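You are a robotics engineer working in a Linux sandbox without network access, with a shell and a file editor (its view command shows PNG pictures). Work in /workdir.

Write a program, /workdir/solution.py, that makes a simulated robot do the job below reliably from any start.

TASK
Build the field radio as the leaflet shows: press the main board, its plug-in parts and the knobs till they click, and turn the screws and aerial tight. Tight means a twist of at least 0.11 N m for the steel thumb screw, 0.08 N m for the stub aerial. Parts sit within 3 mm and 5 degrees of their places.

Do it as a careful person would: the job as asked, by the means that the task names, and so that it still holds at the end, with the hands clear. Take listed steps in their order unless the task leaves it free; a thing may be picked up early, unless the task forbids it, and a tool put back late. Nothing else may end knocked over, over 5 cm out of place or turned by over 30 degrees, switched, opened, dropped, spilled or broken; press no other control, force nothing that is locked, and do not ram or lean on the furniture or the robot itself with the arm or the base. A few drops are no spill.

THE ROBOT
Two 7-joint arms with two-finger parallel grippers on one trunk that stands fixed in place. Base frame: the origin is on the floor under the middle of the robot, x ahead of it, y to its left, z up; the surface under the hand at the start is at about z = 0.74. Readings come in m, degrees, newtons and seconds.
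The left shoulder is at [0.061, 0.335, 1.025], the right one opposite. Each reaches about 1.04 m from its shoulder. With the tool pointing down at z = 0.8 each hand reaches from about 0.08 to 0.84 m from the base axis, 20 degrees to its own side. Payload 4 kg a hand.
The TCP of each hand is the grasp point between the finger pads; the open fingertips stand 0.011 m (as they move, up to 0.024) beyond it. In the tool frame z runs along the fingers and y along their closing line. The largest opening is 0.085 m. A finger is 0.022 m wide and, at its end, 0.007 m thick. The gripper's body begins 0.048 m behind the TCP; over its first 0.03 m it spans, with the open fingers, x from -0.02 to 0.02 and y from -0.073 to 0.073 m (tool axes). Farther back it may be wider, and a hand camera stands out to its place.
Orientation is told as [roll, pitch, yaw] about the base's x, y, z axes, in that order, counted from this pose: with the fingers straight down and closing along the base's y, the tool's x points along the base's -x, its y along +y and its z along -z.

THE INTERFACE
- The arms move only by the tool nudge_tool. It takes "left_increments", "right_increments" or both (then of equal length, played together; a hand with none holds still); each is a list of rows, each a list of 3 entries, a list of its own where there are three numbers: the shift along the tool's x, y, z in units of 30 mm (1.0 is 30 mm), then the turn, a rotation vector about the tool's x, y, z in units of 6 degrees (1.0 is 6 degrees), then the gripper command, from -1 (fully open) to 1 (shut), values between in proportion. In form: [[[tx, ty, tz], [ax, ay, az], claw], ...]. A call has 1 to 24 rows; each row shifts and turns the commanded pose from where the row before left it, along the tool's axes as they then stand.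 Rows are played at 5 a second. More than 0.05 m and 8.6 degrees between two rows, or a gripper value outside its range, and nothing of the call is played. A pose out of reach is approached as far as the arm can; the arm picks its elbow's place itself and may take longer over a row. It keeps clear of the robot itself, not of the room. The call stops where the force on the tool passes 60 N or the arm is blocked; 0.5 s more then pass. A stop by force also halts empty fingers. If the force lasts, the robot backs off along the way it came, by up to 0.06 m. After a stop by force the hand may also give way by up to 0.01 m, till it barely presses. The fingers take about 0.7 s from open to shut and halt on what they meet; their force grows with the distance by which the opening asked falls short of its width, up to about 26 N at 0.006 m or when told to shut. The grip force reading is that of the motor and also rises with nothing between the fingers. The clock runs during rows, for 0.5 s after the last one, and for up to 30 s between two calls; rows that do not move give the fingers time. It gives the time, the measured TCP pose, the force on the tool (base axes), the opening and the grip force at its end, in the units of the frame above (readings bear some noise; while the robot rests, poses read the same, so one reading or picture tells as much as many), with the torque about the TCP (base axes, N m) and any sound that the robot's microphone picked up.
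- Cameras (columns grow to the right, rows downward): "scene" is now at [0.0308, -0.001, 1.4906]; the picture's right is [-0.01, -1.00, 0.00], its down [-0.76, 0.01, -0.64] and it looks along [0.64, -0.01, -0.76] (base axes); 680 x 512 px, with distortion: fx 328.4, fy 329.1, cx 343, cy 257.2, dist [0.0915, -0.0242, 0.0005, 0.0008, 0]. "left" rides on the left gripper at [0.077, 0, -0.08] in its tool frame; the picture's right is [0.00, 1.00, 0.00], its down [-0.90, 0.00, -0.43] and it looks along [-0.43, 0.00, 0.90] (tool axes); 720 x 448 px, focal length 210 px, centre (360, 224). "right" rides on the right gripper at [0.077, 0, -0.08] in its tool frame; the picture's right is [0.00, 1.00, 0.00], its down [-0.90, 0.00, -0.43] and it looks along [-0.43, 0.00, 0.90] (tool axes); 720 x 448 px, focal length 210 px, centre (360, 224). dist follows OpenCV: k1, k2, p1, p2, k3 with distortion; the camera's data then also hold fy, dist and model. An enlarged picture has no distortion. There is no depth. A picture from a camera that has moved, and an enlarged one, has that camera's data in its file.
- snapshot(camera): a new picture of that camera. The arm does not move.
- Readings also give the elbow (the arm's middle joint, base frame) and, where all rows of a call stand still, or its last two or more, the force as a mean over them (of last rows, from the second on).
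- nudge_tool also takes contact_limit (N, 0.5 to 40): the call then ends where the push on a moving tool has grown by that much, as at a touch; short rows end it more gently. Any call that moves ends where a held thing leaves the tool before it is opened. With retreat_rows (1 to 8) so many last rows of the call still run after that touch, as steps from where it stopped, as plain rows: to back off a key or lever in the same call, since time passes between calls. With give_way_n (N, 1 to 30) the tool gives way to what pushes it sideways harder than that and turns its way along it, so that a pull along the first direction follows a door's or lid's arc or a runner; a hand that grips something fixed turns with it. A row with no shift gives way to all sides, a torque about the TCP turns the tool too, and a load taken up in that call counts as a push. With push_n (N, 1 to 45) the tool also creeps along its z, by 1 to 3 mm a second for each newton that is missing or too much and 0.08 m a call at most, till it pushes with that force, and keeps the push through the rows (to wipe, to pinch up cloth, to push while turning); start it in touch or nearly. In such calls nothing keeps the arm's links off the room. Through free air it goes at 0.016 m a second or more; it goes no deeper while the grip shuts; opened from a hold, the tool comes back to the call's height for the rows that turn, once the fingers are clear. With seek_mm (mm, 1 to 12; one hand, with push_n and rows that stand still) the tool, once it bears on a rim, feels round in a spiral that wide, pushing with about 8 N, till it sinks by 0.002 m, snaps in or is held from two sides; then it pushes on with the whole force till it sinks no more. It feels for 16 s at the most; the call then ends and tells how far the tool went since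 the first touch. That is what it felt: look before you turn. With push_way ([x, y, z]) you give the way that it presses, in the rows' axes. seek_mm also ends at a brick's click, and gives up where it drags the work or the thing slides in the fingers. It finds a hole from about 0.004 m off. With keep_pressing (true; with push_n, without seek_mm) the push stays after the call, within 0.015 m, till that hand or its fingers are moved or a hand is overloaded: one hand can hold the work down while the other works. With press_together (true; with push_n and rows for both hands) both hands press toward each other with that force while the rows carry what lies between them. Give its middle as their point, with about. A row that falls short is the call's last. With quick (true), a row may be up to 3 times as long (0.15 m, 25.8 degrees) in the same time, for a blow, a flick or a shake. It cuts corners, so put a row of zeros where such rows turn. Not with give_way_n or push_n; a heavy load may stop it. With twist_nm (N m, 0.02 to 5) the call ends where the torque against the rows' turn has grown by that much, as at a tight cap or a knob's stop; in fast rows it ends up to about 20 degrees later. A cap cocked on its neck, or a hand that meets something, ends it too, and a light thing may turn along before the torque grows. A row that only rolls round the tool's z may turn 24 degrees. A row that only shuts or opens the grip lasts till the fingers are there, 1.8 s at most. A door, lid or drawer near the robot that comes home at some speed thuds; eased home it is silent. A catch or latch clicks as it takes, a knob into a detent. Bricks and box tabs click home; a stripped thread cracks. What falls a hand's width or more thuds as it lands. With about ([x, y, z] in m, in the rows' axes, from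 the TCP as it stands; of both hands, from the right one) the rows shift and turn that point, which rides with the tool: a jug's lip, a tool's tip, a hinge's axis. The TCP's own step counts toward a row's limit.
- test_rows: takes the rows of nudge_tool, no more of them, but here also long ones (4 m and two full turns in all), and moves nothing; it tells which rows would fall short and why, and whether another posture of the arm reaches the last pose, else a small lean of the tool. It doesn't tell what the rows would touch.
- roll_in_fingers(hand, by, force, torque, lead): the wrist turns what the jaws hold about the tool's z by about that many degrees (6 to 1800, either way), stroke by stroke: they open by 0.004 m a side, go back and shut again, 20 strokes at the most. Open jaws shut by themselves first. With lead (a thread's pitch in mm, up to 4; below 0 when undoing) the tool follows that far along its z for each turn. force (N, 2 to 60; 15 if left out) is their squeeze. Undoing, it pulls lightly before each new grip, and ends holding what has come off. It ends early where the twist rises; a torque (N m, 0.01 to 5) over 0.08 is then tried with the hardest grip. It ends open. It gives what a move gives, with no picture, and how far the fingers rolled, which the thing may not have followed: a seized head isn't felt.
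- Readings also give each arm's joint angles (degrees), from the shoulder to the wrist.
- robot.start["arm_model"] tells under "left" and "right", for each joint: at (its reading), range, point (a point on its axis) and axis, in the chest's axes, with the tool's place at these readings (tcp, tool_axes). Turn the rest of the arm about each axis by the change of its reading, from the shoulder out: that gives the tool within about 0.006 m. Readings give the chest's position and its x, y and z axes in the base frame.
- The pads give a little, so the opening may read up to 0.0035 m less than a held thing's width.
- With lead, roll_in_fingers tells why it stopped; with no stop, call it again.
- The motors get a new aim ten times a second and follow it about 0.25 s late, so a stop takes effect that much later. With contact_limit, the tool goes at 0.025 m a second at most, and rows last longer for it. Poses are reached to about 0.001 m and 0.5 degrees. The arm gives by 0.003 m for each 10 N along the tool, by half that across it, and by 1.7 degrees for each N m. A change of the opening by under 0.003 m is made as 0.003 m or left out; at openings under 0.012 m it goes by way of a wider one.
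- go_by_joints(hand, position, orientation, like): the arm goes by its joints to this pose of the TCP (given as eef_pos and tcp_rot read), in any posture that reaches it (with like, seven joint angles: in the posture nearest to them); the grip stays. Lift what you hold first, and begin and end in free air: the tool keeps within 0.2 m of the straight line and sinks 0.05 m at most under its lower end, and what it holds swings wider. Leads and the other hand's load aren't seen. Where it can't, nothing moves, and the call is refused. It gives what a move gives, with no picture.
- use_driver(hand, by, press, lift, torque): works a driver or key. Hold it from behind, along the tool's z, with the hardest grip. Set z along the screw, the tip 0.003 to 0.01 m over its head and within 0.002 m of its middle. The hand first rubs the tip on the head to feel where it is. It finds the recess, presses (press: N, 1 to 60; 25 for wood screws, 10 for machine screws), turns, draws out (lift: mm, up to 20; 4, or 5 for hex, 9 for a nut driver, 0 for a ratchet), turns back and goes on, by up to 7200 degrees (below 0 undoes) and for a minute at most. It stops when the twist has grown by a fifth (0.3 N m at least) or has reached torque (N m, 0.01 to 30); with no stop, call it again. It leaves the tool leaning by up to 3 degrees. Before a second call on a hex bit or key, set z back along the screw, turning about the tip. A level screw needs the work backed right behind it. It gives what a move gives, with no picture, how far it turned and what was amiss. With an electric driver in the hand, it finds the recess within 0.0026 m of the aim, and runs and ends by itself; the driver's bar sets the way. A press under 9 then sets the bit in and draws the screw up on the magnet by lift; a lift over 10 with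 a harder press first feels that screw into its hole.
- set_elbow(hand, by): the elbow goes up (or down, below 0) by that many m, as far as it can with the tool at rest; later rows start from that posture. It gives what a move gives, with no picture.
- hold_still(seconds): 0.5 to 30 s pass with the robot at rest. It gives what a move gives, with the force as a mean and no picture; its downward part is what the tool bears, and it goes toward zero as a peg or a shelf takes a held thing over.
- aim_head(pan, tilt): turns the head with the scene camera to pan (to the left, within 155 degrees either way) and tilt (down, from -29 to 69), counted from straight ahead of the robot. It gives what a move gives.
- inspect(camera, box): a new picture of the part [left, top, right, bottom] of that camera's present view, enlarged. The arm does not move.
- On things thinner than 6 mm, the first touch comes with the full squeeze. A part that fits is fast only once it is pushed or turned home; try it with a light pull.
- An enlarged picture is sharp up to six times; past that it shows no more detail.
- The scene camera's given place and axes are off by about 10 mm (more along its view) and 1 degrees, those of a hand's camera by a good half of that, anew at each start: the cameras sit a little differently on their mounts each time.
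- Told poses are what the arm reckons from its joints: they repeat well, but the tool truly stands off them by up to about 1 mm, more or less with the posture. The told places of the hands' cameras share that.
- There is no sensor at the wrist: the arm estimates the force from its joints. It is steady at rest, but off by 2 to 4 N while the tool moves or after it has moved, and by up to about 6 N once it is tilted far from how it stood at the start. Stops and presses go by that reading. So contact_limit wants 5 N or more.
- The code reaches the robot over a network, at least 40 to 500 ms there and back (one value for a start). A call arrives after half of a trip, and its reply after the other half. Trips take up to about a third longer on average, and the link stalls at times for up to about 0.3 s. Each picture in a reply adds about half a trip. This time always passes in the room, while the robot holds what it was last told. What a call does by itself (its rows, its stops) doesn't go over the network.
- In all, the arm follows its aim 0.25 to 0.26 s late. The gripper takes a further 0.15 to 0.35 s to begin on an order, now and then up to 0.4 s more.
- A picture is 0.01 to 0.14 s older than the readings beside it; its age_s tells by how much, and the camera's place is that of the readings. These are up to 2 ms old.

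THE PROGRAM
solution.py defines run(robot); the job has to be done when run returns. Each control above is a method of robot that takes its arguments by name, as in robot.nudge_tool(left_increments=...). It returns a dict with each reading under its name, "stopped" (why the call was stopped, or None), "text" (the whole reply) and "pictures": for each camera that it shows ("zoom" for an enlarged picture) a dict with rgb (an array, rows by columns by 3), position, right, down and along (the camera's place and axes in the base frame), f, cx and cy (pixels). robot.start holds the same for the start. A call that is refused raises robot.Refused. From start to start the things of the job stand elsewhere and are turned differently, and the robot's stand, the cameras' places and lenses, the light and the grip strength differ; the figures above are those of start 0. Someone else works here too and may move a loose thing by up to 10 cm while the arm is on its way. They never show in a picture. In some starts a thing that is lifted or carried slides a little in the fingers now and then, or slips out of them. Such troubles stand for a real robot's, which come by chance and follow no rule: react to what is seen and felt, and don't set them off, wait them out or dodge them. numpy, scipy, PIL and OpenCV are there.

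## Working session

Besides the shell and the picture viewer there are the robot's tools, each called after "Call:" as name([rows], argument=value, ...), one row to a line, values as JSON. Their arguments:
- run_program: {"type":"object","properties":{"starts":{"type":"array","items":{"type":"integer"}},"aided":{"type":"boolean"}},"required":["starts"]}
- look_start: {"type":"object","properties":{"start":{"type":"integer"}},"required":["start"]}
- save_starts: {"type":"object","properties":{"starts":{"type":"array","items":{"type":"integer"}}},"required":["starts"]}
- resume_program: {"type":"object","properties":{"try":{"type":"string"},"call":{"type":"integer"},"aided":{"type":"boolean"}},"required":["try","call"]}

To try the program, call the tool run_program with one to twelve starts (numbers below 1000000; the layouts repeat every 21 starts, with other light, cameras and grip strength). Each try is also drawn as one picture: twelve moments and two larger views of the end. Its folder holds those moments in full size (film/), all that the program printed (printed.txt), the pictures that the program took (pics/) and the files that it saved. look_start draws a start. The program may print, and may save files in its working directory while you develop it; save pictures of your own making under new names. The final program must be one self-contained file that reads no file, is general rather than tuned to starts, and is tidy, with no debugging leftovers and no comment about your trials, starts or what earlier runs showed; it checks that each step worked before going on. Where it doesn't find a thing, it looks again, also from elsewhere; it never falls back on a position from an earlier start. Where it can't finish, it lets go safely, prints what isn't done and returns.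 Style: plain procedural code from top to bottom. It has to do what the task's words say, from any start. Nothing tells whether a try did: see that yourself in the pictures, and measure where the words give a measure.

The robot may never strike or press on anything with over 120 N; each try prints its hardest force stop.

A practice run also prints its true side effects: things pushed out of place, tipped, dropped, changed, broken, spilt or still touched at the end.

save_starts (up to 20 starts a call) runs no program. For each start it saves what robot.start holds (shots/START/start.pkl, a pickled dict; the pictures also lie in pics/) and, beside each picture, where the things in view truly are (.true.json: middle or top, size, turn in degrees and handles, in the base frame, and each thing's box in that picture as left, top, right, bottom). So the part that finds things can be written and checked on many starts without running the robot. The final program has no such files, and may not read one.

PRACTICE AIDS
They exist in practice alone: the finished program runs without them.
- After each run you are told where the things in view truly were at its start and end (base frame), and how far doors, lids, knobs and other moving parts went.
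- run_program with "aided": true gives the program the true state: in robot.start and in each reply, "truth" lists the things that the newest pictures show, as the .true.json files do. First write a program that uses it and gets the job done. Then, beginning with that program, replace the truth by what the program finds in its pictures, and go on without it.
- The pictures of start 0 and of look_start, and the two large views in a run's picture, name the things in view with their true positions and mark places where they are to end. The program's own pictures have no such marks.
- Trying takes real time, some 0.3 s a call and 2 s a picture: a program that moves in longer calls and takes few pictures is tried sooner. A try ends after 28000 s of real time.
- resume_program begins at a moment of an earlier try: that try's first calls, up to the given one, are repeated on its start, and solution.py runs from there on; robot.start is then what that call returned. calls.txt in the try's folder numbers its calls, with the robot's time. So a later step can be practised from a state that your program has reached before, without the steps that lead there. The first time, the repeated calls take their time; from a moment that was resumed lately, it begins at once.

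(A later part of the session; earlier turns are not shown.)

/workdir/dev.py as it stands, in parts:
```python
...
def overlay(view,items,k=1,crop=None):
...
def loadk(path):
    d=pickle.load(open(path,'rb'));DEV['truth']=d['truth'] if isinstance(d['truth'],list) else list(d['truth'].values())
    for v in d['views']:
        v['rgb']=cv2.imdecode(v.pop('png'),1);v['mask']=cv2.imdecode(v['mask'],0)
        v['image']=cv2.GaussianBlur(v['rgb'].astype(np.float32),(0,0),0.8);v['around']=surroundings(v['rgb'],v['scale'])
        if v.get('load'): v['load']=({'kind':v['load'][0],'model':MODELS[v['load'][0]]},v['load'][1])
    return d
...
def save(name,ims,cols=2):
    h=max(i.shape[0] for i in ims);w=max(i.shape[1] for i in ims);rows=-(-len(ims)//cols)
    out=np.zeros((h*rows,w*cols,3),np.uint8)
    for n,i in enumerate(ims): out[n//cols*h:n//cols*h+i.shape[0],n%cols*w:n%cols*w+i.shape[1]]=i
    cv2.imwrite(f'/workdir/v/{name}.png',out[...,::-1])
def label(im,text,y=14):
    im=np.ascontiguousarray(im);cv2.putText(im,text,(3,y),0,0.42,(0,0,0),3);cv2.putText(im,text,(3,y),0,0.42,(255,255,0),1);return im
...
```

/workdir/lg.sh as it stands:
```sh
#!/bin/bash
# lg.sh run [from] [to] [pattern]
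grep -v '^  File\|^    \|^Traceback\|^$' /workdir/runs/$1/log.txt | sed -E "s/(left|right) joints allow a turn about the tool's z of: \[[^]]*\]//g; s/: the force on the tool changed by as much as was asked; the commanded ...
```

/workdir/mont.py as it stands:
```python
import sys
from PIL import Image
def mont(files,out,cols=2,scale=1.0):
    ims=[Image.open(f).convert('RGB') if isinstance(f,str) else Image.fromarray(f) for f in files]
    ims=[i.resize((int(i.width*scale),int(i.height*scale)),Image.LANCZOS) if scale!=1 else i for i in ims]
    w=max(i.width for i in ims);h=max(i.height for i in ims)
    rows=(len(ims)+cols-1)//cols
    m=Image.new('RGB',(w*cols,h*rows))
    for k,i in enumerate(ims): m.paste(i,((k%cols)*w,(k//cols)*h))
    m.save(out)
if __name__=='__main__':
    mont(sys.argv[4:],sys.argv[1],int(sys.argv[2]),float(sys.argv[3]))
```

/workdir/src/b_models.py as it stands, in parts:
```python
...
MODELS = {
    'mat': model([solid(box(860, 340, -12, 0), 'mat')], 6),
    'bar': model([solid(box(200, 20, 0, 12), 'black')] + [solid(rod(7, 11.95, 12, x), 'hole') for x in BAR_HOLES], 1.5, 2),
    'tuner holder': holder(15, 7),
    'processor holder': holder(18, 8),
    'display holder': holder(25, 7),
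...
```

View /workdir/v/a.png

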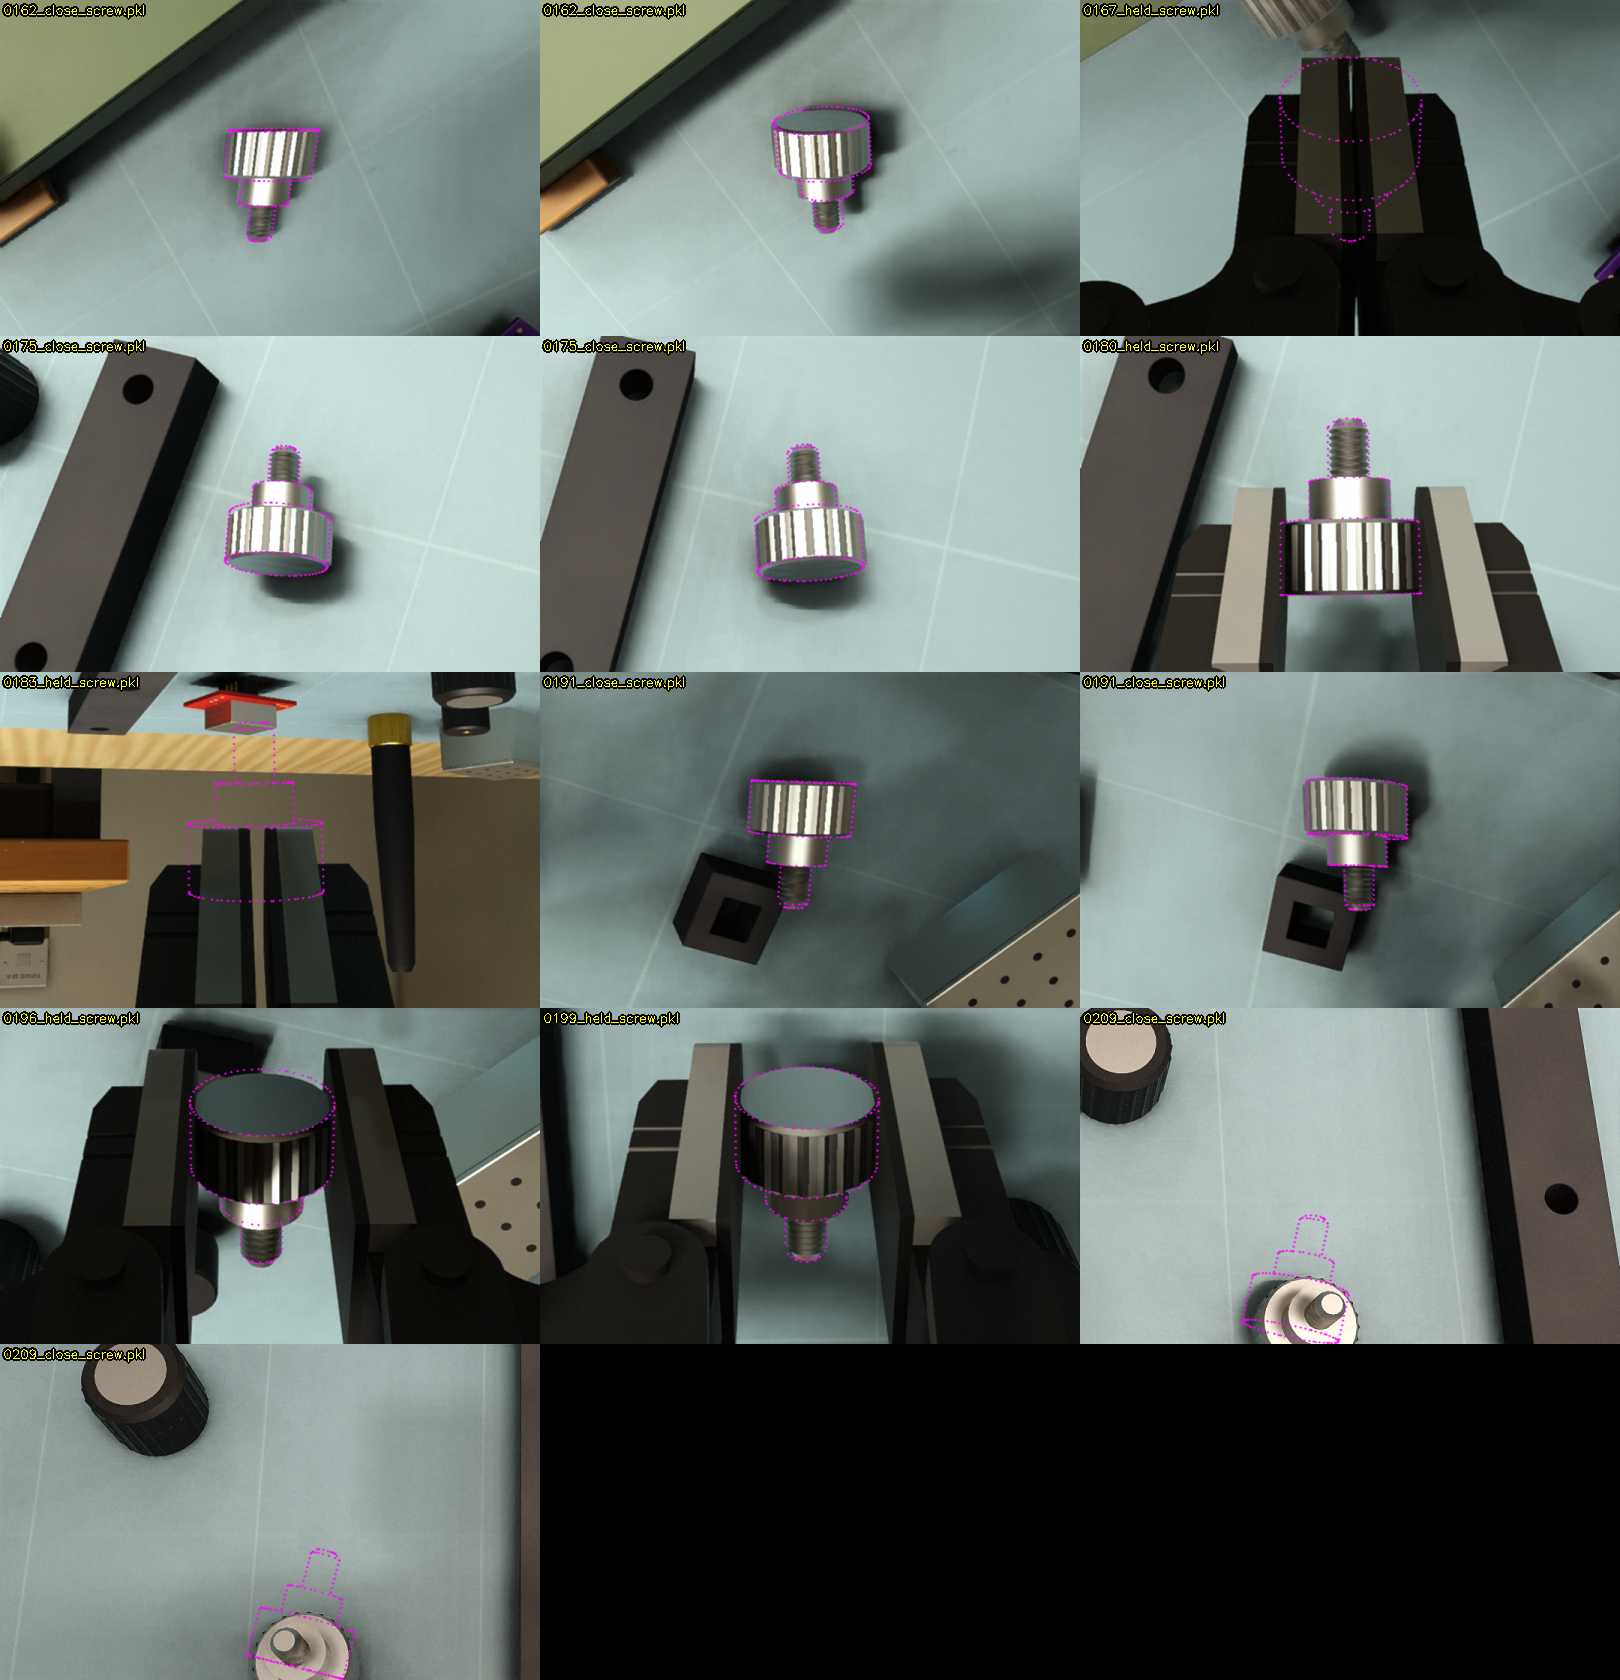

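```bash
cd /workdir && export OMP_NUM_THREADS=1 OPENBLAS_NUM_THREADS=1 && cat > t51.py <<'E'
from dev import *
import sys
run=sys.argv[1]; ims=[]
for n in sys.argv[2:]:
    f=glob.glob(f'runs/{run}/k/{int(n):04d}_*')[0]; d=loadk(f)
    for v in d['views']:
        m=MODELS.get(d['kind'])
        ims.append(label(v['rgb'][:,160:560],os.path.basename(f)))
        ims.append(overlay(v,[(m,d['T']),(m,d['before'])])[:,160:560])
save('a',ims,4)
E
python t51.py 014_start9 292 295 368 371; W=190 ./lg.sh 014_start1 | grep -v "== \|route\|located\|held knob\|radio 0" | tail -n +4 | head -110
```

```text
[78 126s w235] close lid 1204 0.91 moved [ 0.7 -0.3 -0.1] tilt 0.0 <err [ 0.4 -0.2 0.5] yaw 0 tilt 0/0>
[81 132s w242] pick lid left short -0.0 width 12.2 12.7 lean 10.0 spare 14 off [ 0.2 -0.4 -0.4 0.2 0.1 0.1]
[83 133s w246] held lid [0.88 0.3 0.33 0.61 0.38] [ 0.1 0.1 0.2 -0.7 0.1 -0.1] <err [ 0.3 -0.3 -0.2] yaw 0 tilt 0/0>
[86 136s w252] held lid [0.73 0.37 0.49 0.7 0.77] [-0.8 -0.2 4.2 0.5 -0.3 0. ] <err [ 0.5 0.2 -0.5] yaw -0 tilt 0/1>
[88 138s w255] held lid [0.89 0.56 0.66 0.78 0.45] [ 0.1 -0. 0. -0.1 -0. -0.1] <err [-0.4 0.3 -0.7] yaw -0 tilt 0/0>
[89 140s w259] FEED lid short -0.1 rim 4 lean 10.0 off [0.4 0. ]
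[90 142s w275] {push_n: 12} left [714.8 27. 834.5] F [-2.5 3.3 9.9] w 12.7 | 
[90 142s w275] PRESSED lid 12 False short -0.1
[93 147s w290] sits lid [0.93 0.82 0.65 0.33] [-0. -0.1 0.1 -0. -0. -0. ] <err [-0.1 0.2 -0. ] yaw -0 tilt 0/0>
[100 158s w307] close aerial 151 0.59 moved [-0.2 0.5 -1.3] tilt 0.0 
[103 165s w316] pick aerial right short -0.3 width 14 14.9 lean 0.0 spare 14 off [-0.1 0.1 0.1 -0.3 -0.1 -0.4]
[105 167s w323] held aerial [0.46 0.22 0.27 0.35 0.29] [-0.1 0.1 -0.3 0.5 0.3 -0. ] 
[108 170s w330] held aerial [0.55 0.39 0.33 0.29 0.35] [-0. -0. -0.3 0.1 0.2 0. ] 
[111 172s w339] held aerial [0.45 0.43 0.32 0.23 0.31] [-0. -0.1 -0.2 0.2 0.6 -0. ] 
[113 176s w354] FEED aerial short 4.4 rim 7 lean 2.0 off [-0.6 0.2]
[114 178s w366] {push_n: 5} right [713.8 -63.8 853.4] F [-5.8 -0.1 5.5] w 14.9 | 
[114 178s w366] PRESSED aerial short 4.3
[115 223s w515] roll_in_fingers {hand: right, by: 540, torque: 0.12, lead: 1.0} right [713.4 -63. 852. ] F [ 0.9 0.3 -1.1] w 22.3 | fingers rolled: 540.0 strokes: 5
[115 223s w515] ROLLED aerial axis off [-1.1 0.8 2.1] lean 1.8
[117 271s w681] roll_in_fingers {hand: right, by: 540, torque: 0.12, lead: 1.0} right [712.7 -63.3 848.9] F [ 0.3 -1.4 -0.3] w 22.3 | fingers rolled: 540.0 strokes: 5
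[117 271s w681] ROLLED aerial axis off [-1.6 0.4 -1. ] lean 2.1
[119 311s w838] roll_in_fingers {hand: right, by: 540, torque: 0.12, lead: 1.0} right [712.8 -62.5 849.6] F [-0.5 -0.1 -1.3] w 22.3 | fingers rolled: 353.0 strokes: 5 stopped: the twist at t
[119 311s w838] ROLLED aerial axis off [-1.5 1. -0.3] lean 2.4
[122 315s w846] sits aerial [0.26 0.17 0.15 0.09] [-0.1 0. 0.1 0.3 0.8 0. ] 
[126 334s w903] roll_in_fingers {hand: right, by: 540, torque: 0.12, lead: 1.0} right [714.8 -63.6 851.1] F [ 0.2 -1.1 -1.6] w 22.3 | fingers rolled: 2.0 strokes: 2 stopped: the twist at the
[126 334s w903] ROLLED aerial axis off [0.2 1.3 1.2] lean 0.5
[136 348s w920] sits lid [0.81 0.31 0.29 0.05] [ 0. -0. -0.1 -0.1 0. -0. ] <err [-0.4 -0.1 0.5] yaw 0 tilt 0/0>
[136 348s w920] sits aerial [0.4 0.34 0.37 0.35] [-0.6 -0.2 0. 0.6 0.7 0. ] 
[143 359s w934] close knob 127 0.42 moved [-1. -0.5 -1.8] tilt 5.0 <err [-1.3 -0.9 -0.8] tilt 5/0>
[146 366s w943] pick knob right short -0.2 width 22.3 22.1 lean 5.0 spare 14 off [-0.2 -0.2 0.3 -0.1 -0.1 0.1]
[156 377s w970] FEED knob short 2.0 rim 9.5 lean 5.0 off [0.6 0.4]
[157 379s w975] {push_n: 20} right [664.2 25.2 819. ] F [-1.7 -3.4 20.8] w 22.1 | heard: snap
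[157 379s w975] PRESSED knob 20 True short 0.7
[160 382s w986] sits knob [0.78 0.27 0.12 0.05] [ 0.5 0.5 -0.3 -0.3 0.6 -0. ] <err [-0.7 -1.5 -0.6] tilt 0/0>
[165 389s w996] close knob 126 0.86 moved [-0. -0.3 0.5] tilt 0.0 <err [-0.6 -0.9 -0. ] tilt 0/0>
[168 395s w1006] pick knob right short -0.2 width 22.3 21.6 lean 0.0 spare 14 off [ 0.6 -0.2 -0.7 0.2 -0.2 0.1]
[178 408s w1037] FEED knob short 1.4 rim 9.5 lean 0.0 off [0. 0.2]
[179 410s w1049] {push_n: 20} right [667.3 -23.9 818.2] F [-3.8 -2.6 20.4] w 21.6 | heard: snap
[179 410s w1049] PRESSED knob 20 True short 0.0
[182 414s w1062] sits knob [0.87 0.26 0.14 0.08] [0.1 0. 0. 0.1 0.7 0.1] <err [-0.6 -0.7 0.2] tilt 0/0>
[187 420s w1070] close knob 116 0.4 moved [-0.4 -0.1 -0.8] tilt 7.0 <err [-1. -0.3 -0.1] tilt 7/0>
[190 427s w1078] pick knob right short -0.8 width 22.3 22.1 lean 8.0 spare 14 off [ 0.4 0.1 -0.6 -0.2 0.2 0.1]
[200 437s w1107] FEED knob short 0.8 rim 9.5 lean 7.0 off [ 0.8 -0.2]
[201 440s w1116] {push_n: 20} right [664.6 74.8 820.1] F [-1.7 -5.9 20.3] w 21.6 | heard: snap
[201 440s w1116] PRESSED knob 20 True short -0.7
[204 443s w1126] sits knob [0.43 0.27 0.15 0.11] [ 0.3 0. -0.5 0.2 0. -0. ] <err [-1.5 -1.4 -0.3] tilt 0/0>
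[207 453s w1137] set_elbow {hand: right, by: 0.04} right [ 624.6 -431.6 818. ] F [-0.2 -2. -0.1] w 84.8 | 
[210 456s w1142] close screw 119 0.7 moved [-0.8 0.5 -0.3] tilt 89.0 <err [-1.1 -0.2 -0.1] tilt 89/90>
[213 463s w1155] pick screw right short 0.6 width 20 19.6 lean 49.0 spare 14 off [ 0.7 0.5 -1. -0.2 -0. 0.3]
[215 465s w1159] held screw [0.62 0.67 0.61 0.39 0.67] [-3.1 -0.1 3.2 0. 1.5 -0. ] <err [ 0.1 0.3 -4.4] tilt 91/90>
[218 472s w1171] set_elbow {hand: right, by: 0.03} right [ 552.3 -152.2 839.4] F [-1.2 -1.4 -0.6] w 19.6 | 
[219 472s w1172] held screw [0.78 0.55 0.56 0.65 0.61] [-0.1 -0. 0.2 -0. 0. 0. ] <err [ 2.6 -3.5 -0.7] tilt 1/1>
[220 472s w1175] bar 0.87 [ 1.5 -1.6 -1. -0.1 -0.1 -0.2] at [ 567.5 -257.1 750.5]
[222 474s w1180] held screw [0.35 0.36 0.39 0.52 0.47] [ 0.3 0. -1.4 0. 19. -0.1] <err [ 3. -3.7 -1.6] tilt 18/8>
[223 474s w1182] bar 0.85 [-0.8 1.2 0.1 0.1 0.2 0.3] at [ 566.7 -255.9 751.7]
[224 477s w1188] FEED screw short 24.2 rim 9 lean 60.0 off [-1.5 0.9]
[225 478s w1191] TROUBLE the screw did not go into the bar
[228 485s w1203] set_elbow {hand: right, by: 0.02} right [ 724.7 -408.1 796.3] F [ 1.4 -1.2 -0.1] w 19.6 | 
[236 497s w1219] close screw 95 0.8 moved [1.4 0.2 0.7] tilt 91.0 <err [-0.9 -0.5 0.4] tilt 91/90>
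[239 504s w1228] pick screw right short -0.0 width 20 19.6 lean 41.0 spare 14 off [-0.3 -0.7 -0.4 0. 0.2 0.1]
[241 505s w1232] held screw [0.98 0.45 0.28 0.57 0.51] [ 0.1 -0. 0.2 0.1 0.9 0.1] <err [-0.7 -0.1 0.7] tilt 91/90>
[244 513s w1241] set_elbow {hand: right, by: 0.06} right [ 562.7 -152. 836.5] F [ 0.1 -0.6 -1.6] w 19.6 | 
[245 513s w1242] held screw [0.93 0.3 0.34 0.41 0.39] [-0. -0. 0.1 0.1 0.3 0.1] <err [-0.3 -0.8 -0. ] tilt 0/0>
[246 513s w1244] bar 0.86 [-0.1 0.1 0.1 0. -0. 0. ] at [ 566.6 -255.8 751.7]
[248 515s w1248] held screw [0.65 0.44 0.49 0.46 0.42] [ 0. -0.1 -0.1 -0. -0.6 -0. ] <err [-0.4 -0.6 -1.8] tilt 1/4>
[249 515s w1250] bar 0.89 [-0. 0. 0.2 0. -0. -0.1] at [ 566.6 -255.8 751.7]
[250 518s w1256] FEED screw short 13.6 rim 9 lean 50.0 off [0.3 0.9]
[251 519s w1258] TROUBLE the screw did not go into the bar
[261 534s w1279] close screw 111 0.44 moved [ 0.4 -0. -1.2] tilt 103.0 <err [-1.6 -2.1 -0.7] tilt 103/103>
[264 542s w1290] pick screw right short -0.7 width 20 19.6 lean 3.0 spare 14 off [ 0.5 -0.6 0.6 0.2 0.1 -0.2]
[266 543s w1294] held screw [0.67 0.67 0.42 0.48 0.53] [-0.1 -0.1 -0.9 -0.1 -1.5 0.3] <err [-0.7 0. -0.3] tilt 104/103>
[269 554s w1311] set_elbow {hand: right, by: 0.02} right [ 652. -166.3 801.9] F [ 1.2 -0.7 -0.6] w 19.6 | 
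[270 554s w1313] held screw [0.75 0.52 0.6 0.58 0.38] [-0.1 -0. -0.1 -0. -0.8 0.1] <err [-0.9 -0.7 0.1] tilt 91/89>
[271 556s w1317] set down, short 0.1
[281 575s w1340] set_elbow {hand: left, by: 0.02} left [ 578.3 -105.3 816.2] F [ 1.2 -0.5 -0.4] w 84.8 | 
[282 575s w1341] close screw 118 0.64 moved [ 0.2 0.9 -0.8] tilt 89.0 <err [ 0. -0.6 -1.1] tilt 89/90>
[286 585s w1354] pick screw left short 0.2 width 20 19.6 lean 39.0 spare 14 off [-0.4 0.2 -0.6 -0.1 -0. -0.3]
[288 586s w1358] held screw [0.72 0.45 0.27 0.34 0.31] [ 0. -0.1 -0. -0.3 1.7 0.4] <err [ 0.2 -0.5 -0.9] tilt 91/90>
[291 593s w1368] set_elbow {hand: left, by: 0.02} left [ 550.2 -169.6 836.6] F [-1.9 -0.1 -1.4] w 19.6 | 
[292 593s w1369] held screw [0.71 0.51 0.52 0.36 0.31] [ 0.1 -0. -0.1 -0.2 0.1 0.2] <err [ 0.5 -0.5 -0.1] tilt 0/1>
[293 593s w1371] bar 0.82 [ 1.1 0.2 -0.2 -0.1 0.4 -0.1] at [ 567.7 -255.6 751.4]
[295 595s w1374] held screw [0.32 0.33 0.45 0.34 0.31] [ 0.2 0.1 -3.1 -0. 10.7 0.1] <err [-1.2 -0.6 0. ] tilt 10/4>
[296 595s w1376] bar 0.81 [-0.3 -0.2 0.1 0.1 0.3 0.4] at [ 567.4 -255.8 751.6]
[297 598s w1382] FEED screw short 23.7 rim 9 lean 62.0 off [-0.4 -0.5]
[298 599s w1384] TROUBLE the screw did not go into the bar
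```

View /workdir/v/a.png

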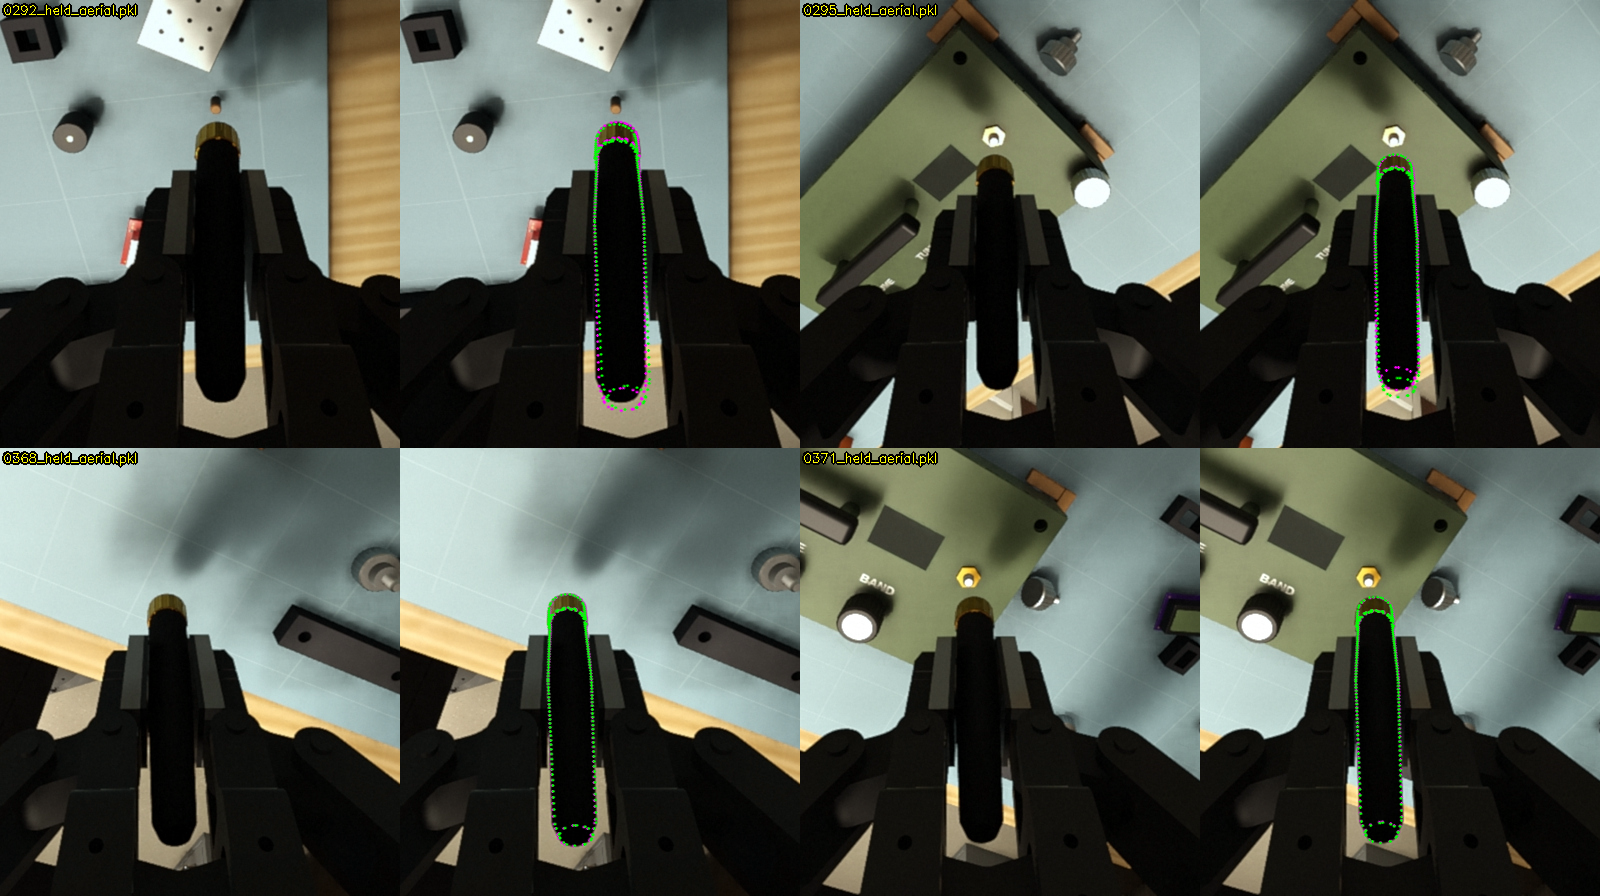

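```bash
cd /workdir && export OMP_NUM_THREADS=1 OPENBLAS_NUM_THREADS=1 && W=150 ./lg.sh 014_start1 0 72 | grep -v "== \|route" ; W=190 ./lg.sh 014_start13 | grep -v "== \|located\|radio 0" | tail -n +4 | head -150; python t50.py 014_start1 219 220 222 223 245 248 249 292 295
```

```text
[12 19s w34] calibrated [np.float64(0.7), np.float64(0.83), np.float64(0.77)] [np.float64(0.69), np.float64(0.81), np.float64(0.81)]
[49 62s w105] calibrated [np.float64(0.74), np.float64(0.83), np.float64(0.77)] [np.float64(0.69), np.float64(0.81), np.float64(0.79)]
[70 81s w140] located lid 826 [770. 300. 783.] 0
[70 81s w141] located board 413 [645. 295. 771.] 0
[70 81s w143] located bar 522 [ 566. -255. 758.] 1
[70 81s w152] located tuner 180 [555. -59. 759.] 1
[70 81s w152] located battery 221 [583. 331. 760.] 1
[70 81s w152] located processor 208 [810. -94. 760.] 1
[70 81s w152] located display 207 [ 840. -330. 761.] 0
[70 81s w162] located display holder 197 [ 794. -321. 758.] 1
[70 81s w162] located processor holder 175 [ 794. -236. 757.] 1
[70 81s w162] located crystal holder 158 [ 794. -167. 758.] 1
[70 81s w162] located buzzer holder 137 [ 719. -291. 758.] 1
[70 81s w162] located tuner holder 137 [ 720. -230. 757.] 0
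[70 81s w181] located knob 130 [ 593. -105. 762.] 2
[70 81s w181] located knob 125 [ 716. -171. 760.] 1
[70 81s w181] located aerial 143 [ 679. -361. 800.] 0
[70 81s w181] located buzzer 88 [794. 31. 760.] 0
[70 81s w181] located knob 116 [ 612. -183. 762.] 1
[70 81s w192] located screw 137 [ 730. -388. 762.] 89
[70 81s w192] located crystal 67 [542. 24. 758.] 90
[70 81s w192] located screw 107 [ 518. -204. 762.] 93
[70 81s w192] located shield 150 [ 505. -314. 759.] 26
[70 81s w192] located screw 102 [ 586. -280. 765.] 104
[70 81s w193] located screw 43 [474. 328. 754.] 113
[70 81s w193] [(case, [705, 19, 777]), (lid, [770, 300, 783]), (board, [645, 295, 771]), (bar, [566, -255, 758]), (tuner, [555, -59, 759]), (battery, 
[70 79s w192] route board 0.6 [(left, [645, 344, 766], 1), (left, [715, 81, 762], 0)]
[78 126s w235] close board 389 0.69 moved [-0. 0.5 0.2] tilt 1.0 <err [ 0.2 -0.9 0.4] yaw 0 tilt 1/0>
[78 126s w235] route board 0.6 [(left, [645, 344, 767], 1), (left, [715, 81, 762], 0)]
[81 132s w241] pick board left short -0.6 width 17.7 17.5 lean 1.0 spare 14 off [-0.3 -0. 0.6 -0.1 0.2 0. ]
[83 134s w245] held board [0.76 0.4 0.38 0.63 0.32] [-0.7 -0.1 0.1 0.3 0.1 0.1] <err [-0.1 -0. 0.5] yaw 0 tilt 0/0>
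[83 134s w245] route board 0.0 [(left, [0, 0, 0], 0), (left, [715, 81, 762], 0)]
[86 137s w252] held board [0.74 0.62 0.36 0.61 0.54] [-0.1 -0.1 0. 0.3 -0. -0. ] <err [-0.1 0.3 0.2] yaw -0 tilt 1/1>
[89 140s w259] held board [0.71 0.37 0.59 0.5 0.42] [ 0. -0. -0.2 -0.1 -0.1 -0. ] <err [0.5 0. 0.7] yaw 0 tilt 0/1>
[91 144s w270] FEED board short 1.6 rim 4.5 lean 1.0 off [0.5 0. ]
[92 146s w279] {push_n: 20} left [715.2 76.4 788.3] F [-5.5 1.7 20.7] w 17.5 | heard: snap
[92 146s w279] PRESSED board 20 True short -0.3
[95 150s w293] sits board [0.76 0.6 0.42 0.41] [ 0. -0.1 -0.2 0.5 -0.3 0.1] <err [-0.4 -0.3 -0. ] yaw 0 tilt 0/0>
[95 150s w293] route processor 2.9 [(right, [519, -327, 749], 10), (right, [715, 100, 765], 10)]
[103 166s w315] close processor 285 0.92 moved [ 0.4 -1. 3.7] tilt 2.0 <err [-0. -0.2 1. ] yaw 0 tilt 2/0>
[103 166s w315] route processor 2.9 [(right, [519, -328, 753], 9), (right, [715, 100, 765], 10)]
[106 172s w322] pick processor right short -0.2 width 18 18.0 lean 9.0 spare 14 off [-0.4 0.4 -0.1 0.1 -0.1 0.1]
[108 174s w328] held processor [0.79 0.59 0.28 0.76 0.56] [ 0.2 0.1 0.2 0.1 -0.5 0.4] <err [-0.4 -1. -0.1] yaw -0 tilt 2/2>
[108 174s w328] route processor 0.3 [(right, [0, 0, 0], 10), (right, [715, 100, 765], 11)]
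[111 178s w337] held processor [0.89 0.68 0.53 0.71 0.63] [ 0.3 -0. 0.4 0.1 2.9 -0. ] <err [-0.8 -0.1 -0.2] yaw -1 tilt 3/3>
[114 181s w347] held processor [0.91 0.8 0.63 0.52 0.61] [ 0.1 0. 0.2 0.2 -0.3 0. ] <err [-0.5 -0.5 -0.7] yaw -0 tilt 1/1>
[116 186s w362] FEED processor short 4.9 rim 7 lean 8.0 off [-1.4 0.1]
[117 188s w372] {push_n: 20} right [691.1 100. 798.4] F [-6. -2.3 19.8] w 18.0 | heard: snap
[117 188s w372] PRESSED processor 20 True short -2.1
[120 192s w384] sits processor [0.78 0.63 0.46 0.56] [-0.7 -0. 0.6 0.6 -1.2 0.8] <err [ 0.4 -0.4 -1. ] yaw -1 tilt 0/6>
[120 192s w384] route tuner 5.7 [(left, [802, 127, 753], 4), (left, [714, 134, 765], 5)]
[127 205s w402] close tuner 204 0.89 moved [ 0.1 0.4 -1. ] tilt 1.0 <err [-0.1 -0.9 -0.6] yaw 0 tilt 1/0>
[130 208s w406] plug tuner [0.26 0.28] turned by 180 <err [-0.1 -0.9 -0.6] yaw -180 tilt 1/0>
[130 208s w406] route tuner 4.3 [(left, [802, 128, 752], 4), (left, [714, 134, 765], 5)]
[135 214s w415] close tuner 197 0.89 moved [-0.1 0. -0.1] tilt 2.0 <err [-0.1 -0.9 -0.8] yaw -0 tilt 2/0>
[135 214s w415] route tuner 4.6 [(left, [802, 128, 751], 4), (left, [714, 134, 765], 5)]
[139 223s w425] pick tuner left short -2.3 width 14.7 20.8 lean 8.0 spare 14 off [-1.3 0.8 1.9 -0. -0.4 -0. ]
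[141 226s w429] TROUBLE the fingers missed the tuner
[141 226s w429] route tuner 4.6 [(left, [802, 128, 751], 4), (left, [714, 134, 765], 5)]
[146 230s w435] close tuner 191 0.73 moved [-0.9 -1. 0.1] tilt 2.0 <err [-1.1 0.1 -0.6] yaw 0 tilt 2/0>
[146 230s w435] route tuner 2.9 [(left, [801, 127, 752], 7), (left, [714, 134, 765], 5)]
[150 239s w445] pick tuner left short -4.3 width 14.7 21.1 lean 9.0 spare 14 off [-2. 0. 3.7 0. -0.3 0.3]
[152 242s w449] TROUBLE the fingers missed the tuner
[152 242s w449] route tuner 4.4 [(left, [801, 127, 752], 2), (left, [714, 134, 765], 0)]
[157 249s w460] close tuner 185 0.81 moved [ 0.9 -0.2 0.6] tilt 1.0 <err [-0.2 -0.1 -0. ] yaw 1 tilt 1/0>
[157 249s w460] route tuner 12.6 [(left, [802, 127, 752], 5), (left, [714, 134, 765], 5)]
[157 249s w463] route tuner 12.6 [(left, [802, 127, 752], 5), (left, [714, 134, 765], 5)]
[160 258s w475] pick tuner left short -0.1 width 30.0 25.6 lean 10.0 spare 7 off [-0. -0.7 0.2 -0.1 0. -0.1]
[162 261s w480] TROUBLE the fingers missed the tuner
[162 261s w480] route display 9.4 [(left, [801, 5, 753], 1), (left, [714, 26, 765], 0)]
[162 261s w484] route display 8.4 [(right, [801, 5, 753], 20), (right, [583, 131, 752], 20), (left, [583, 131, 752], 0), (left, [714, 26, 765], 0)]
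[169 276s w500] close display 230 0.63 moved [ 0.2 1. -0.2] tilt 6.0 <err [0. 0. 0.8] yaw 0 tilt 6/0>
[172 280s w505] plug display [0.27 0.24] turned by 0 <err [0. 0. 0.8] yaw 0 tilt 6/0>
[172 280s w505] route display 2.6 [(right, [802, 6, 753], 16), (right, [714, 26, 765], 10)]
[177 286s w513] close display 239 0.88 moved [-0.5 -0.3 -0.5] tilt 0.0 <err [-0.5 -0.3 0.3] yaw 0 tilt 0/0>
[177 286s w514] route display 5.0 [(right, [800, 6, 752], 10), (right, [714, 26, 765], 10)]
[180 292s w521] pick display right short 0.5 width 34 34.0 lean 17.0 spare 14 off [ 0.4 -0.1 -0.4 0.2 0.1 -0.1]
[182 294s w525] held display [0.81 0.47 0.56 0.6 0.67] [ 0.1 0.1 -0.1 -0.7 0.5 0.7] <err [-0.4 -0. 0.2] yaw -0 tilt 1/1>
[182 294s w525] route display 0.3 [(right, [0, 0, 0], 16), (right, [714, 26, 765], 16)]
[185 297s w531] held display [0.97 0.54 0.65 0.64 0.6 ] [-0.1 0. 0.3 -0.1 0.7 -0.2] <err [-0.5 0.2 -0.2] yaw -0 tilt 1/1>
[188 300s w539] held display [0.87 0.72 0.57 0.67 0.61] [-0. 0. 0.1 -0.1 0.3 0.1] <err [-1. 0.3 -0.6] yaw -0 tilt 1/1>
[190 303s w553] FEED display short 5.5 rim 7 lean 15.0 off [0.1 0.8]
[191 306s w562] {push_n: 20} right [711.5 26.2 799.1] F [-4.3 -1.4 19.7] w 34.0 | heard: snap
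[191 306s w562] PRESSED display 20 True short -0.5
[194 309s w572] sits display [0.93 0.78 0.34 0.21] [-0.1 0.1 -0.3 0.5 -0.4 1.5] <err [-1. 0.1 0.1] yaw -2 tilt 0/0>
[194 309s w577] route crystal 9.9 [(right, [559, 65, 760], 42), (right, [574, 110, 752], 50), (left, [574, 110, 752], 0), (left, [714, 77, 765], 0)]
[199 323s w593] close crystal 38 0.61 moved [ 0.4 0.5 -2. ] tilt 88.0 <err [ 0.3 -0.2 -0.7] tilt 88/90>
[199 323s w593] route crystal 13.7 [(right, [560, 66, 757], 58), (right, [714, 77, 765], 30)]
[199 323s w599] route crystal 10.7 [(right, [560, 66, 757], 48), (right, [574, 110, 752], 40), (left, [574, 110, 752], 0), (left, [714, 77, 765], 0)]
[202 335s w615] pick crystal right short 0.1 width 21 21.1 lean 48.0 spare 14 off [-0.5 0.4 0. -0.1 0.1 0.2]
[204 337s w620] held crystal [0.45 0.63 0.27 0.23 0.6 ] [ -3.3 0. -0.1 0.1 -24. -0.1] <err [ 2. -1.3 0.2] tilt 112/90>
[204 337s w631] route crystal 15.6 [(right, [0, 0, 0], 64), (right, [581, 106, 758], 26), (right, [581, 106, 758], 50), (right, [574, 110, 752], 40), (left, [574, 110, 752], 0), (left, [714,
[206 350s w647] held crystal [0.55 0.65 0.52 0.85 0.84] [-1.1 -0. 2.3 0.2 8.3 -0.3] <err [ 4.4 -2.1 -1.9] tilt 82/68>
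[207 352s w652] set down, short -1.0
[209 355s w660] route crystal 12.7 [(right, [581, 106, 757], 60), (right, [714, 77, 765], 30)]
[209 355s w667] route crystal 10.8 [(right, [581, 106, 757], 50), (right, [574, 110, 752], 40), (left, [574, 110, 752], 0), (left, [714, 77, 765], 0)]
[213 366s w679] close crystal 26 0.76 moved [-5.5 3.8 0.9] tilt 88.0 <err [-0.4 -0. 0.2] tilt 88/90>
[213 366s w679] route crystal 12.6 [(right, [575, 110, 758], 58), (right, [714, 77, 765], 30)]
[213 366s w687] route crystal 10.3 [(right, [575, 110, 758], 48), (right, [574, 110, 752], 40), (left, [574, 110, 752], 0), (left, [714, 77, 765], 0)]
[216 378s w705] pick crystal right short 0.5 width 21 20.8 lean 48.0 spare 14 off [-0.8 0.1 -0.7 -0. 0.1 -0.1]
[218 380s w710] held crystal [ 1. -0.03 0.47 0.54 0.49] [-0.1 0. -0.5 -0.1 -1.1 0.2] <err [-0.5 -0.2 -0.2] tilt 90/90>
[218 380s w714] route crystal 6.8 [(right, [0, 0, 0], 41), (right, [574, 110, 752], 41), (left, [574, 110, 752], 0), (left, [714, 77, 765], 0)]
[222 395s w736] set_elbow {hand: right, by: 0.05} right [559.2 119.3 802.5] F [-0.8 0.7 -0.4] w 20.8 | 
[223 395s w738] held crystal [1. 0.43 0.41 0.46 0.29] [ 0. 0. -0. -0. -0.8 0. ] <err [-0.7 0.2 0.4] yaw 0 tilt 1/0>
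[224 398s w742] set down, short 0.3
[226 401s w750] route crystal 0.6 [(left, [573, 111, 752], 0), (left, [714, 77, 765], 0)]
[233 410s w762] close crystal 64 0.45 moved [ 1.3 -1.4 0.3] tilt 51.0 <err [ 0.7 -0.9 0.4] yaw 0 tilt 51/0>
[233 410s w762] route crystal 6.0 [(right, [580, 106, 755], 21), (right, [714, 77, 765], 30)]
[243 431s w789] close crystal 39 0.49 moved [-0. 0.4 1.3] tilt 52.0 <err [ 0.7 -0.5 1.7] yaw 0 tilt 52/0>
[243 431s w790] route crystal 4.1 [(right, [580, 106, 757], 22), (right, [714, 77, 765], 30)]
[246 437s w796] pick crystal right short 0.1 width 21 20.8 lean 22.0 spare 14 off [-0. 0.3 0.1 -0.1 -0.2 0. ]
[248 438s w800] held crystal [0.55 0.46 0.52 0.42 0.37] [ 0. 0. 0. -0.1 0. 0.1] <err [ 0.7 -0.8 1.8] yaw -0 tilt 52/0>
[248 438s w800] route crystal 1.9 [(right, [0, 0, 0], 30), (right, [714, 77, 765], 30)]
[251 443s w809] held crystal [0.5 0.82 0.55 0.56 0.86] [ 3.8 -0. 5. -0.1 16.3 0.1] <err [-0.7 3.7 -2.6] tilt 16/52>
[254 445s w817] held crystal [0.59 0.4 0.6 0.17 0.1 ] [ 0.5 0. -7.3 0.1 16.9 -0.1] <err [0. 1.9 3.7] yaw -0 tilt 17/36>
[256 449s w826] FEED crystal short 19.0 rim 7 lean 4.0 off [ -9.7 -11.2]
[257 451s w833] route crystal 4.9 [(right, [0, 0, 0], 3), (right, [574, 110, 752], 3), (left, [574, 110, 752], 0), (left, [714, 77, 765], 0)]
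[260 459s w848] held crystal [0.71 0.55 0.54 0.47 0.16] [-0. -0. -0. 0. 0.5 -0. ] <err [ 1.9 -0.5 2.7] yaw 0 tilt 1/19>
[261 462s w853] set down, short 3.5
[263 466s w859] route crystal 0.5 [(left, [574, 110, 755], 0), (left, [714, 77, 765], 0)]
[270 476s w875] close crystal 82 0.68 moved [-12.3 -0.1 -4.8] tilt 96.0 <err [-1.3 -0. 0.6] tilt 96/90>
[270 476s w899] route crystal 15.0 [(left, [570, 110, 759], 6), (left, [581, 106, 758], 0), (right, [581, 106, 758], 50), (right, [574, 110, 752], 40), (left, [574, 110, 752], 0), (left, [71
[273 507s w922] pick crystal left short -0.1 width 21 20.8 lean 6.0 spare 14 off [ 0.1 0.5 -0.1 0.3 -0.1 -0.1]
[275 508s w924] held crystal [0.9 0.64 0.72 0.48 0.6 ] [-0. 0. 0.3 -0. -0.8 0.1] <err [-1.1 -0.2 -0.6] tilt 95/90>
[275 508s w938] route crystal 14.7 [(left, [0, 0, 0], 89), (left, [581, 106, 758], 1), (right, [581, 106, 758], 50), (right, [574, 110, 752], 40), (left, [574, 110, 752], 0), (left, [714, 77
[278 524s w958] held crystal [0.86 0.73 0.5 0.47 0.55] [-0.1 0. 0.1 -0. 0.1 -0. ] <err [-0.7 -0.1 -0.4] tilt 90/85>
[279 527s w962] set down, short 0.1
[281 530s w966] route crystal 11.8 [(right, [580, 107, 758], 60), (right, [714, 77, 765], 30)]
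[281 530s w974] route crystal 10.4 [(right, [580, 107, 758], 50), (right, [574, 110, 752], 40), (left, [574, 110, 752], 0), (left, [714, 77, 765], 0)]
[289 552s w1001] close crystal 33 0.77 moved [-0.2 0.1 -0.1] tilt 85.0 <err [-0.7 0.7 0.3] tilt 85/90>
[289 552s w1001] route crystal 12.9 [(right, [580, 106, 758], 55), (right, [714, 77, 765], 30)]
[289 552s w1008] route crystal 10.3 [(right, [580, 106, 758], 45), (right, [574, 110, 752], 40), (left, [574, 110, 752], 0), (left, [714, 77, 765], 0)]
[292 564s w1020] pick crystal right short 0.1 width 21 21.1 lean 45.0 spare 14 off [-0.5 -0.1 0.2 0.2 -0.1 0.2]
[294 566s w1025] held crystal [0.76 0.48 0.37 0.8 0.36] [ -4. -0. 2.5 0.2 -15.7 -0.4] <err [ 3.9 -3.1 0.5] tilt 100/90>
[294 566s w1029] route crystal 8.3 [(right, [0, 0, 0], 56), (right, [574, 110, 752], 56), (left, [574, 110, 752], 0), (left, [714, 77, 765], 0)]
[298 578s w1048] held crystal [0.86 0.43 0.56 0.52 0.42] [ 0.2 -0. 0.6 -0.3 -0.4 0.5] <err [ 0.3 -0.9 -5.1] yaw 3 tilt 0/10>
[299 581s w1052] set down, short -1.5
[301 585s w1063] route crystal 0.5 [(left, [574, 111, 750], 0), (left, [714, 77, 765], 0)]
[308 594s w1075] close crystal 58 0.78 moved [0.6 0.1 1.3] tilt 1.0 <err [-0.7 -0.3 -0.4] yaw -1 tilt 1/0>
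[308 594s w1076] route crystal 0.5 [(left, [574, 111, 752], 1), (left, [714, 77, 765], 0)]
[311 601s w1084] pick crystal left short -1.4 width 21 20.8 lean 1.0 spare 14 off [-0.8 -0. 1.1 -0. -0.3 0. ]
[313 603s w1087] held crystal [0.38 0.79 0.88 0.54 0.61] [-0.3 -0. -1. 0.1 -2.7 -0.1] <err [-0.5 0.1 0.1] yaw 1 tilt 4/0>
[313 603s w1087] route crystal 5.2 [(left, [0, 0, 0], 2), (left, [714, 77, 765], 2)]
[316 608s w1096] held crystal [0.8 0.37 0.51 0.56 0.8 ] [-0.1 0. 0. -0. 0.6 0.1] <err [ 0.2 -0.4 0.7] yaw -0 tilt 1/4>
[319 611s w1103] held crystal [0.95 0.43 0.37 0.58 0.43] [ 0. 0. 0.1 0.1 -0.3 -0.1] <err [ 0.3 -0.5 0.1] yaw -0 tilt 0/4>
[321 615s w1112] FEED crystal short 1.6 rim 7 lean 2.0 off [0.3 0. ]
[322 617s w1121] {push_n: 20} left [714.4 75.3 795.7] F [-7.6 3.1 21.3] w 20.8 | heard: snap
[322 617s w1121] PRESSED crystal 20 True short 0.4
[325 620s w1131] sits crystal [0.98 0.38 0.23 0.24] [ 0. -0.1 0. 0.1 0.1 0.2] <err [-0.3 -0.9 0.4] yaw 0 tilt 0/0>
[325 620s w1131] route buzzer 0.2 [(left, [568, 33, 753], 1), (left, [715, 56, 765], 0)]
[330 628s w1141] close buzzer 115 1.0 moved [-0.5 0.9 -0.7] tilt 0.0 <err [-0.1 -0.3 0.1] yaw -18 tilt 0/0>
[333 632s w1146] plug buzzer [0.22 0.24 0.29 0.31 0.44 0.7 0.79 0.71 0.62 0.5 0.38 0.36 0.37 0.36 0.36 0.33 0.33 0.41 0.5 0.57 0.62 0.6 0.59 0.62 0.54 0.37 0.26 0.21 0.23 0.28] turned by 108
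[333 632s w1147] route buzzer 0.2 [(left, [568, 34, 752], 0), (left, [715, 56, 765], 0)]
[338 637s w1154] close buzzer 120 0.97 moved [-0.3 -0.5 0.1] tilt 1.0 <err [-0.4 -0.8 0.1] yaw 0 tilt 1/0>
[338 637s w1155] route buzzer 0.3 [(left, [568, 33, 752], 1), (left, [715, 56, 765], 0)]
[341 643s w1161] pick buzzer left short -0.2 width 15 14.9 lean 1.0 spare 14 off [ 0.5 -0.1 0.1 -0. 0.3 0. ]
[343 644s w1164] held buzzer [0.81 0.54 0.67 0.36 0.7 ] [ 0.1 -0. -0.2 0. 0.1 -0. ] <err [-0.3 -0.1 -0.3] yaw -1 tilt 1/0>
[343 644s w1164] route buzzer 0.0 [(left, [0, 0, 0], 0), (left, [715, 56, 765], 1)]
[346 649s w1172] held buzzer [0.74 0.54 0.52 0.59 0.64] [ 0. -0. -0. 0. 0.1 -0. ] <err [ 0.1 0.8 -0.2] yaw -1 tilt 1/0>
[349 652s w1180] held buzzer [0.77 0.08 0.48 0.1 0.23] [ 0. 0. -0.1 -0. 0.1 0. ] <err [ 0.1 0.1 -0.8] yaw -1 tilt 1/1>
[351 657s w1190] FEED buzzer short 1.6 rim 7 lean 0.0 off [ 0.2 -0.5]
[352 659s w1200] {push_n: 20} left [714.4 56.6 796.3] F [-6.4 3.8 20.7] w 14.9 | heard: snap
[352 659s w1200] PRESSED buzzer 20 True short 0.3
[355 662s w1209] sits buzzer [0.78 0.21 0.19 0.29] [ 0.1 0. -0. -0.3 0.2 -0. ] <err [-0.2 -0. -0.3] yaw -1 tilt 0/0>
[355 662s w1209] route battery 0.9 [(left, [537, 198, 753], 5), (left, [705, -17, 756], 5)]
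[360 669s w1218] close battery 236 0.97 moved [-0.8 0.7 -0.6] tilt 0.0 <err [-0.1 -0.7 0.5] yaw 0 tilt 0/0>
[360 669s w1218] route battery 0.9 [(left, [536, 198, 753], 5), (left, [705, -17, 756], 5)]
[363 676s w1226] pick battery left short 0.2 width 48 48.0 lean 5.0 spare 14 off [ 0.1 0.2 -0.6 -0.1 0. 0.3]
[365 677s w1231] held battery [1. 0.76 0.3 0.32 0.4 ] [ 0.3 -0. -0.7 0.1 -0.2 -0.1] <err [0. 0. 1.3] yaw -0 tilt 0/0>
[365 677s w1231] route battery 5.2 [(left, [0, 0, 0], 5), (left, [705, -17, 756], 5)]
[368 681s w1237] held battery [0.99 0.67 0.86 0.39 0.36] [ 0.1 0. -0.2 -0.1 0. 0.1] <err [ 0.4 -0.6 1.6] yaw 0 tilt 0/1>
[371 684s w1242] held battery [0.66 0.68 0.58 0.62 0.63] [-0.5 -0. -1. -0. -4. -0.1] <err [0.2 0.2 2.2] yaw 0 tilt 4/0>
[373 688s w1250] FEED battery short 2.9 rim 6.8 lean 9.0 off [ 0.2 -0.1]
[374 690s w1258] {push_n: 12} left [705.5 -12.3 786.7] F [-2.7 3. 11.6] w 48.0 | 
[374 690s w1258] PRESSED battery 12 False short 2.7
[383 711s w1288] {push_n: 15} right [704.7 -17.1 797.4] F [-2.6 -1.4 15.6] w 0.0 | 
```

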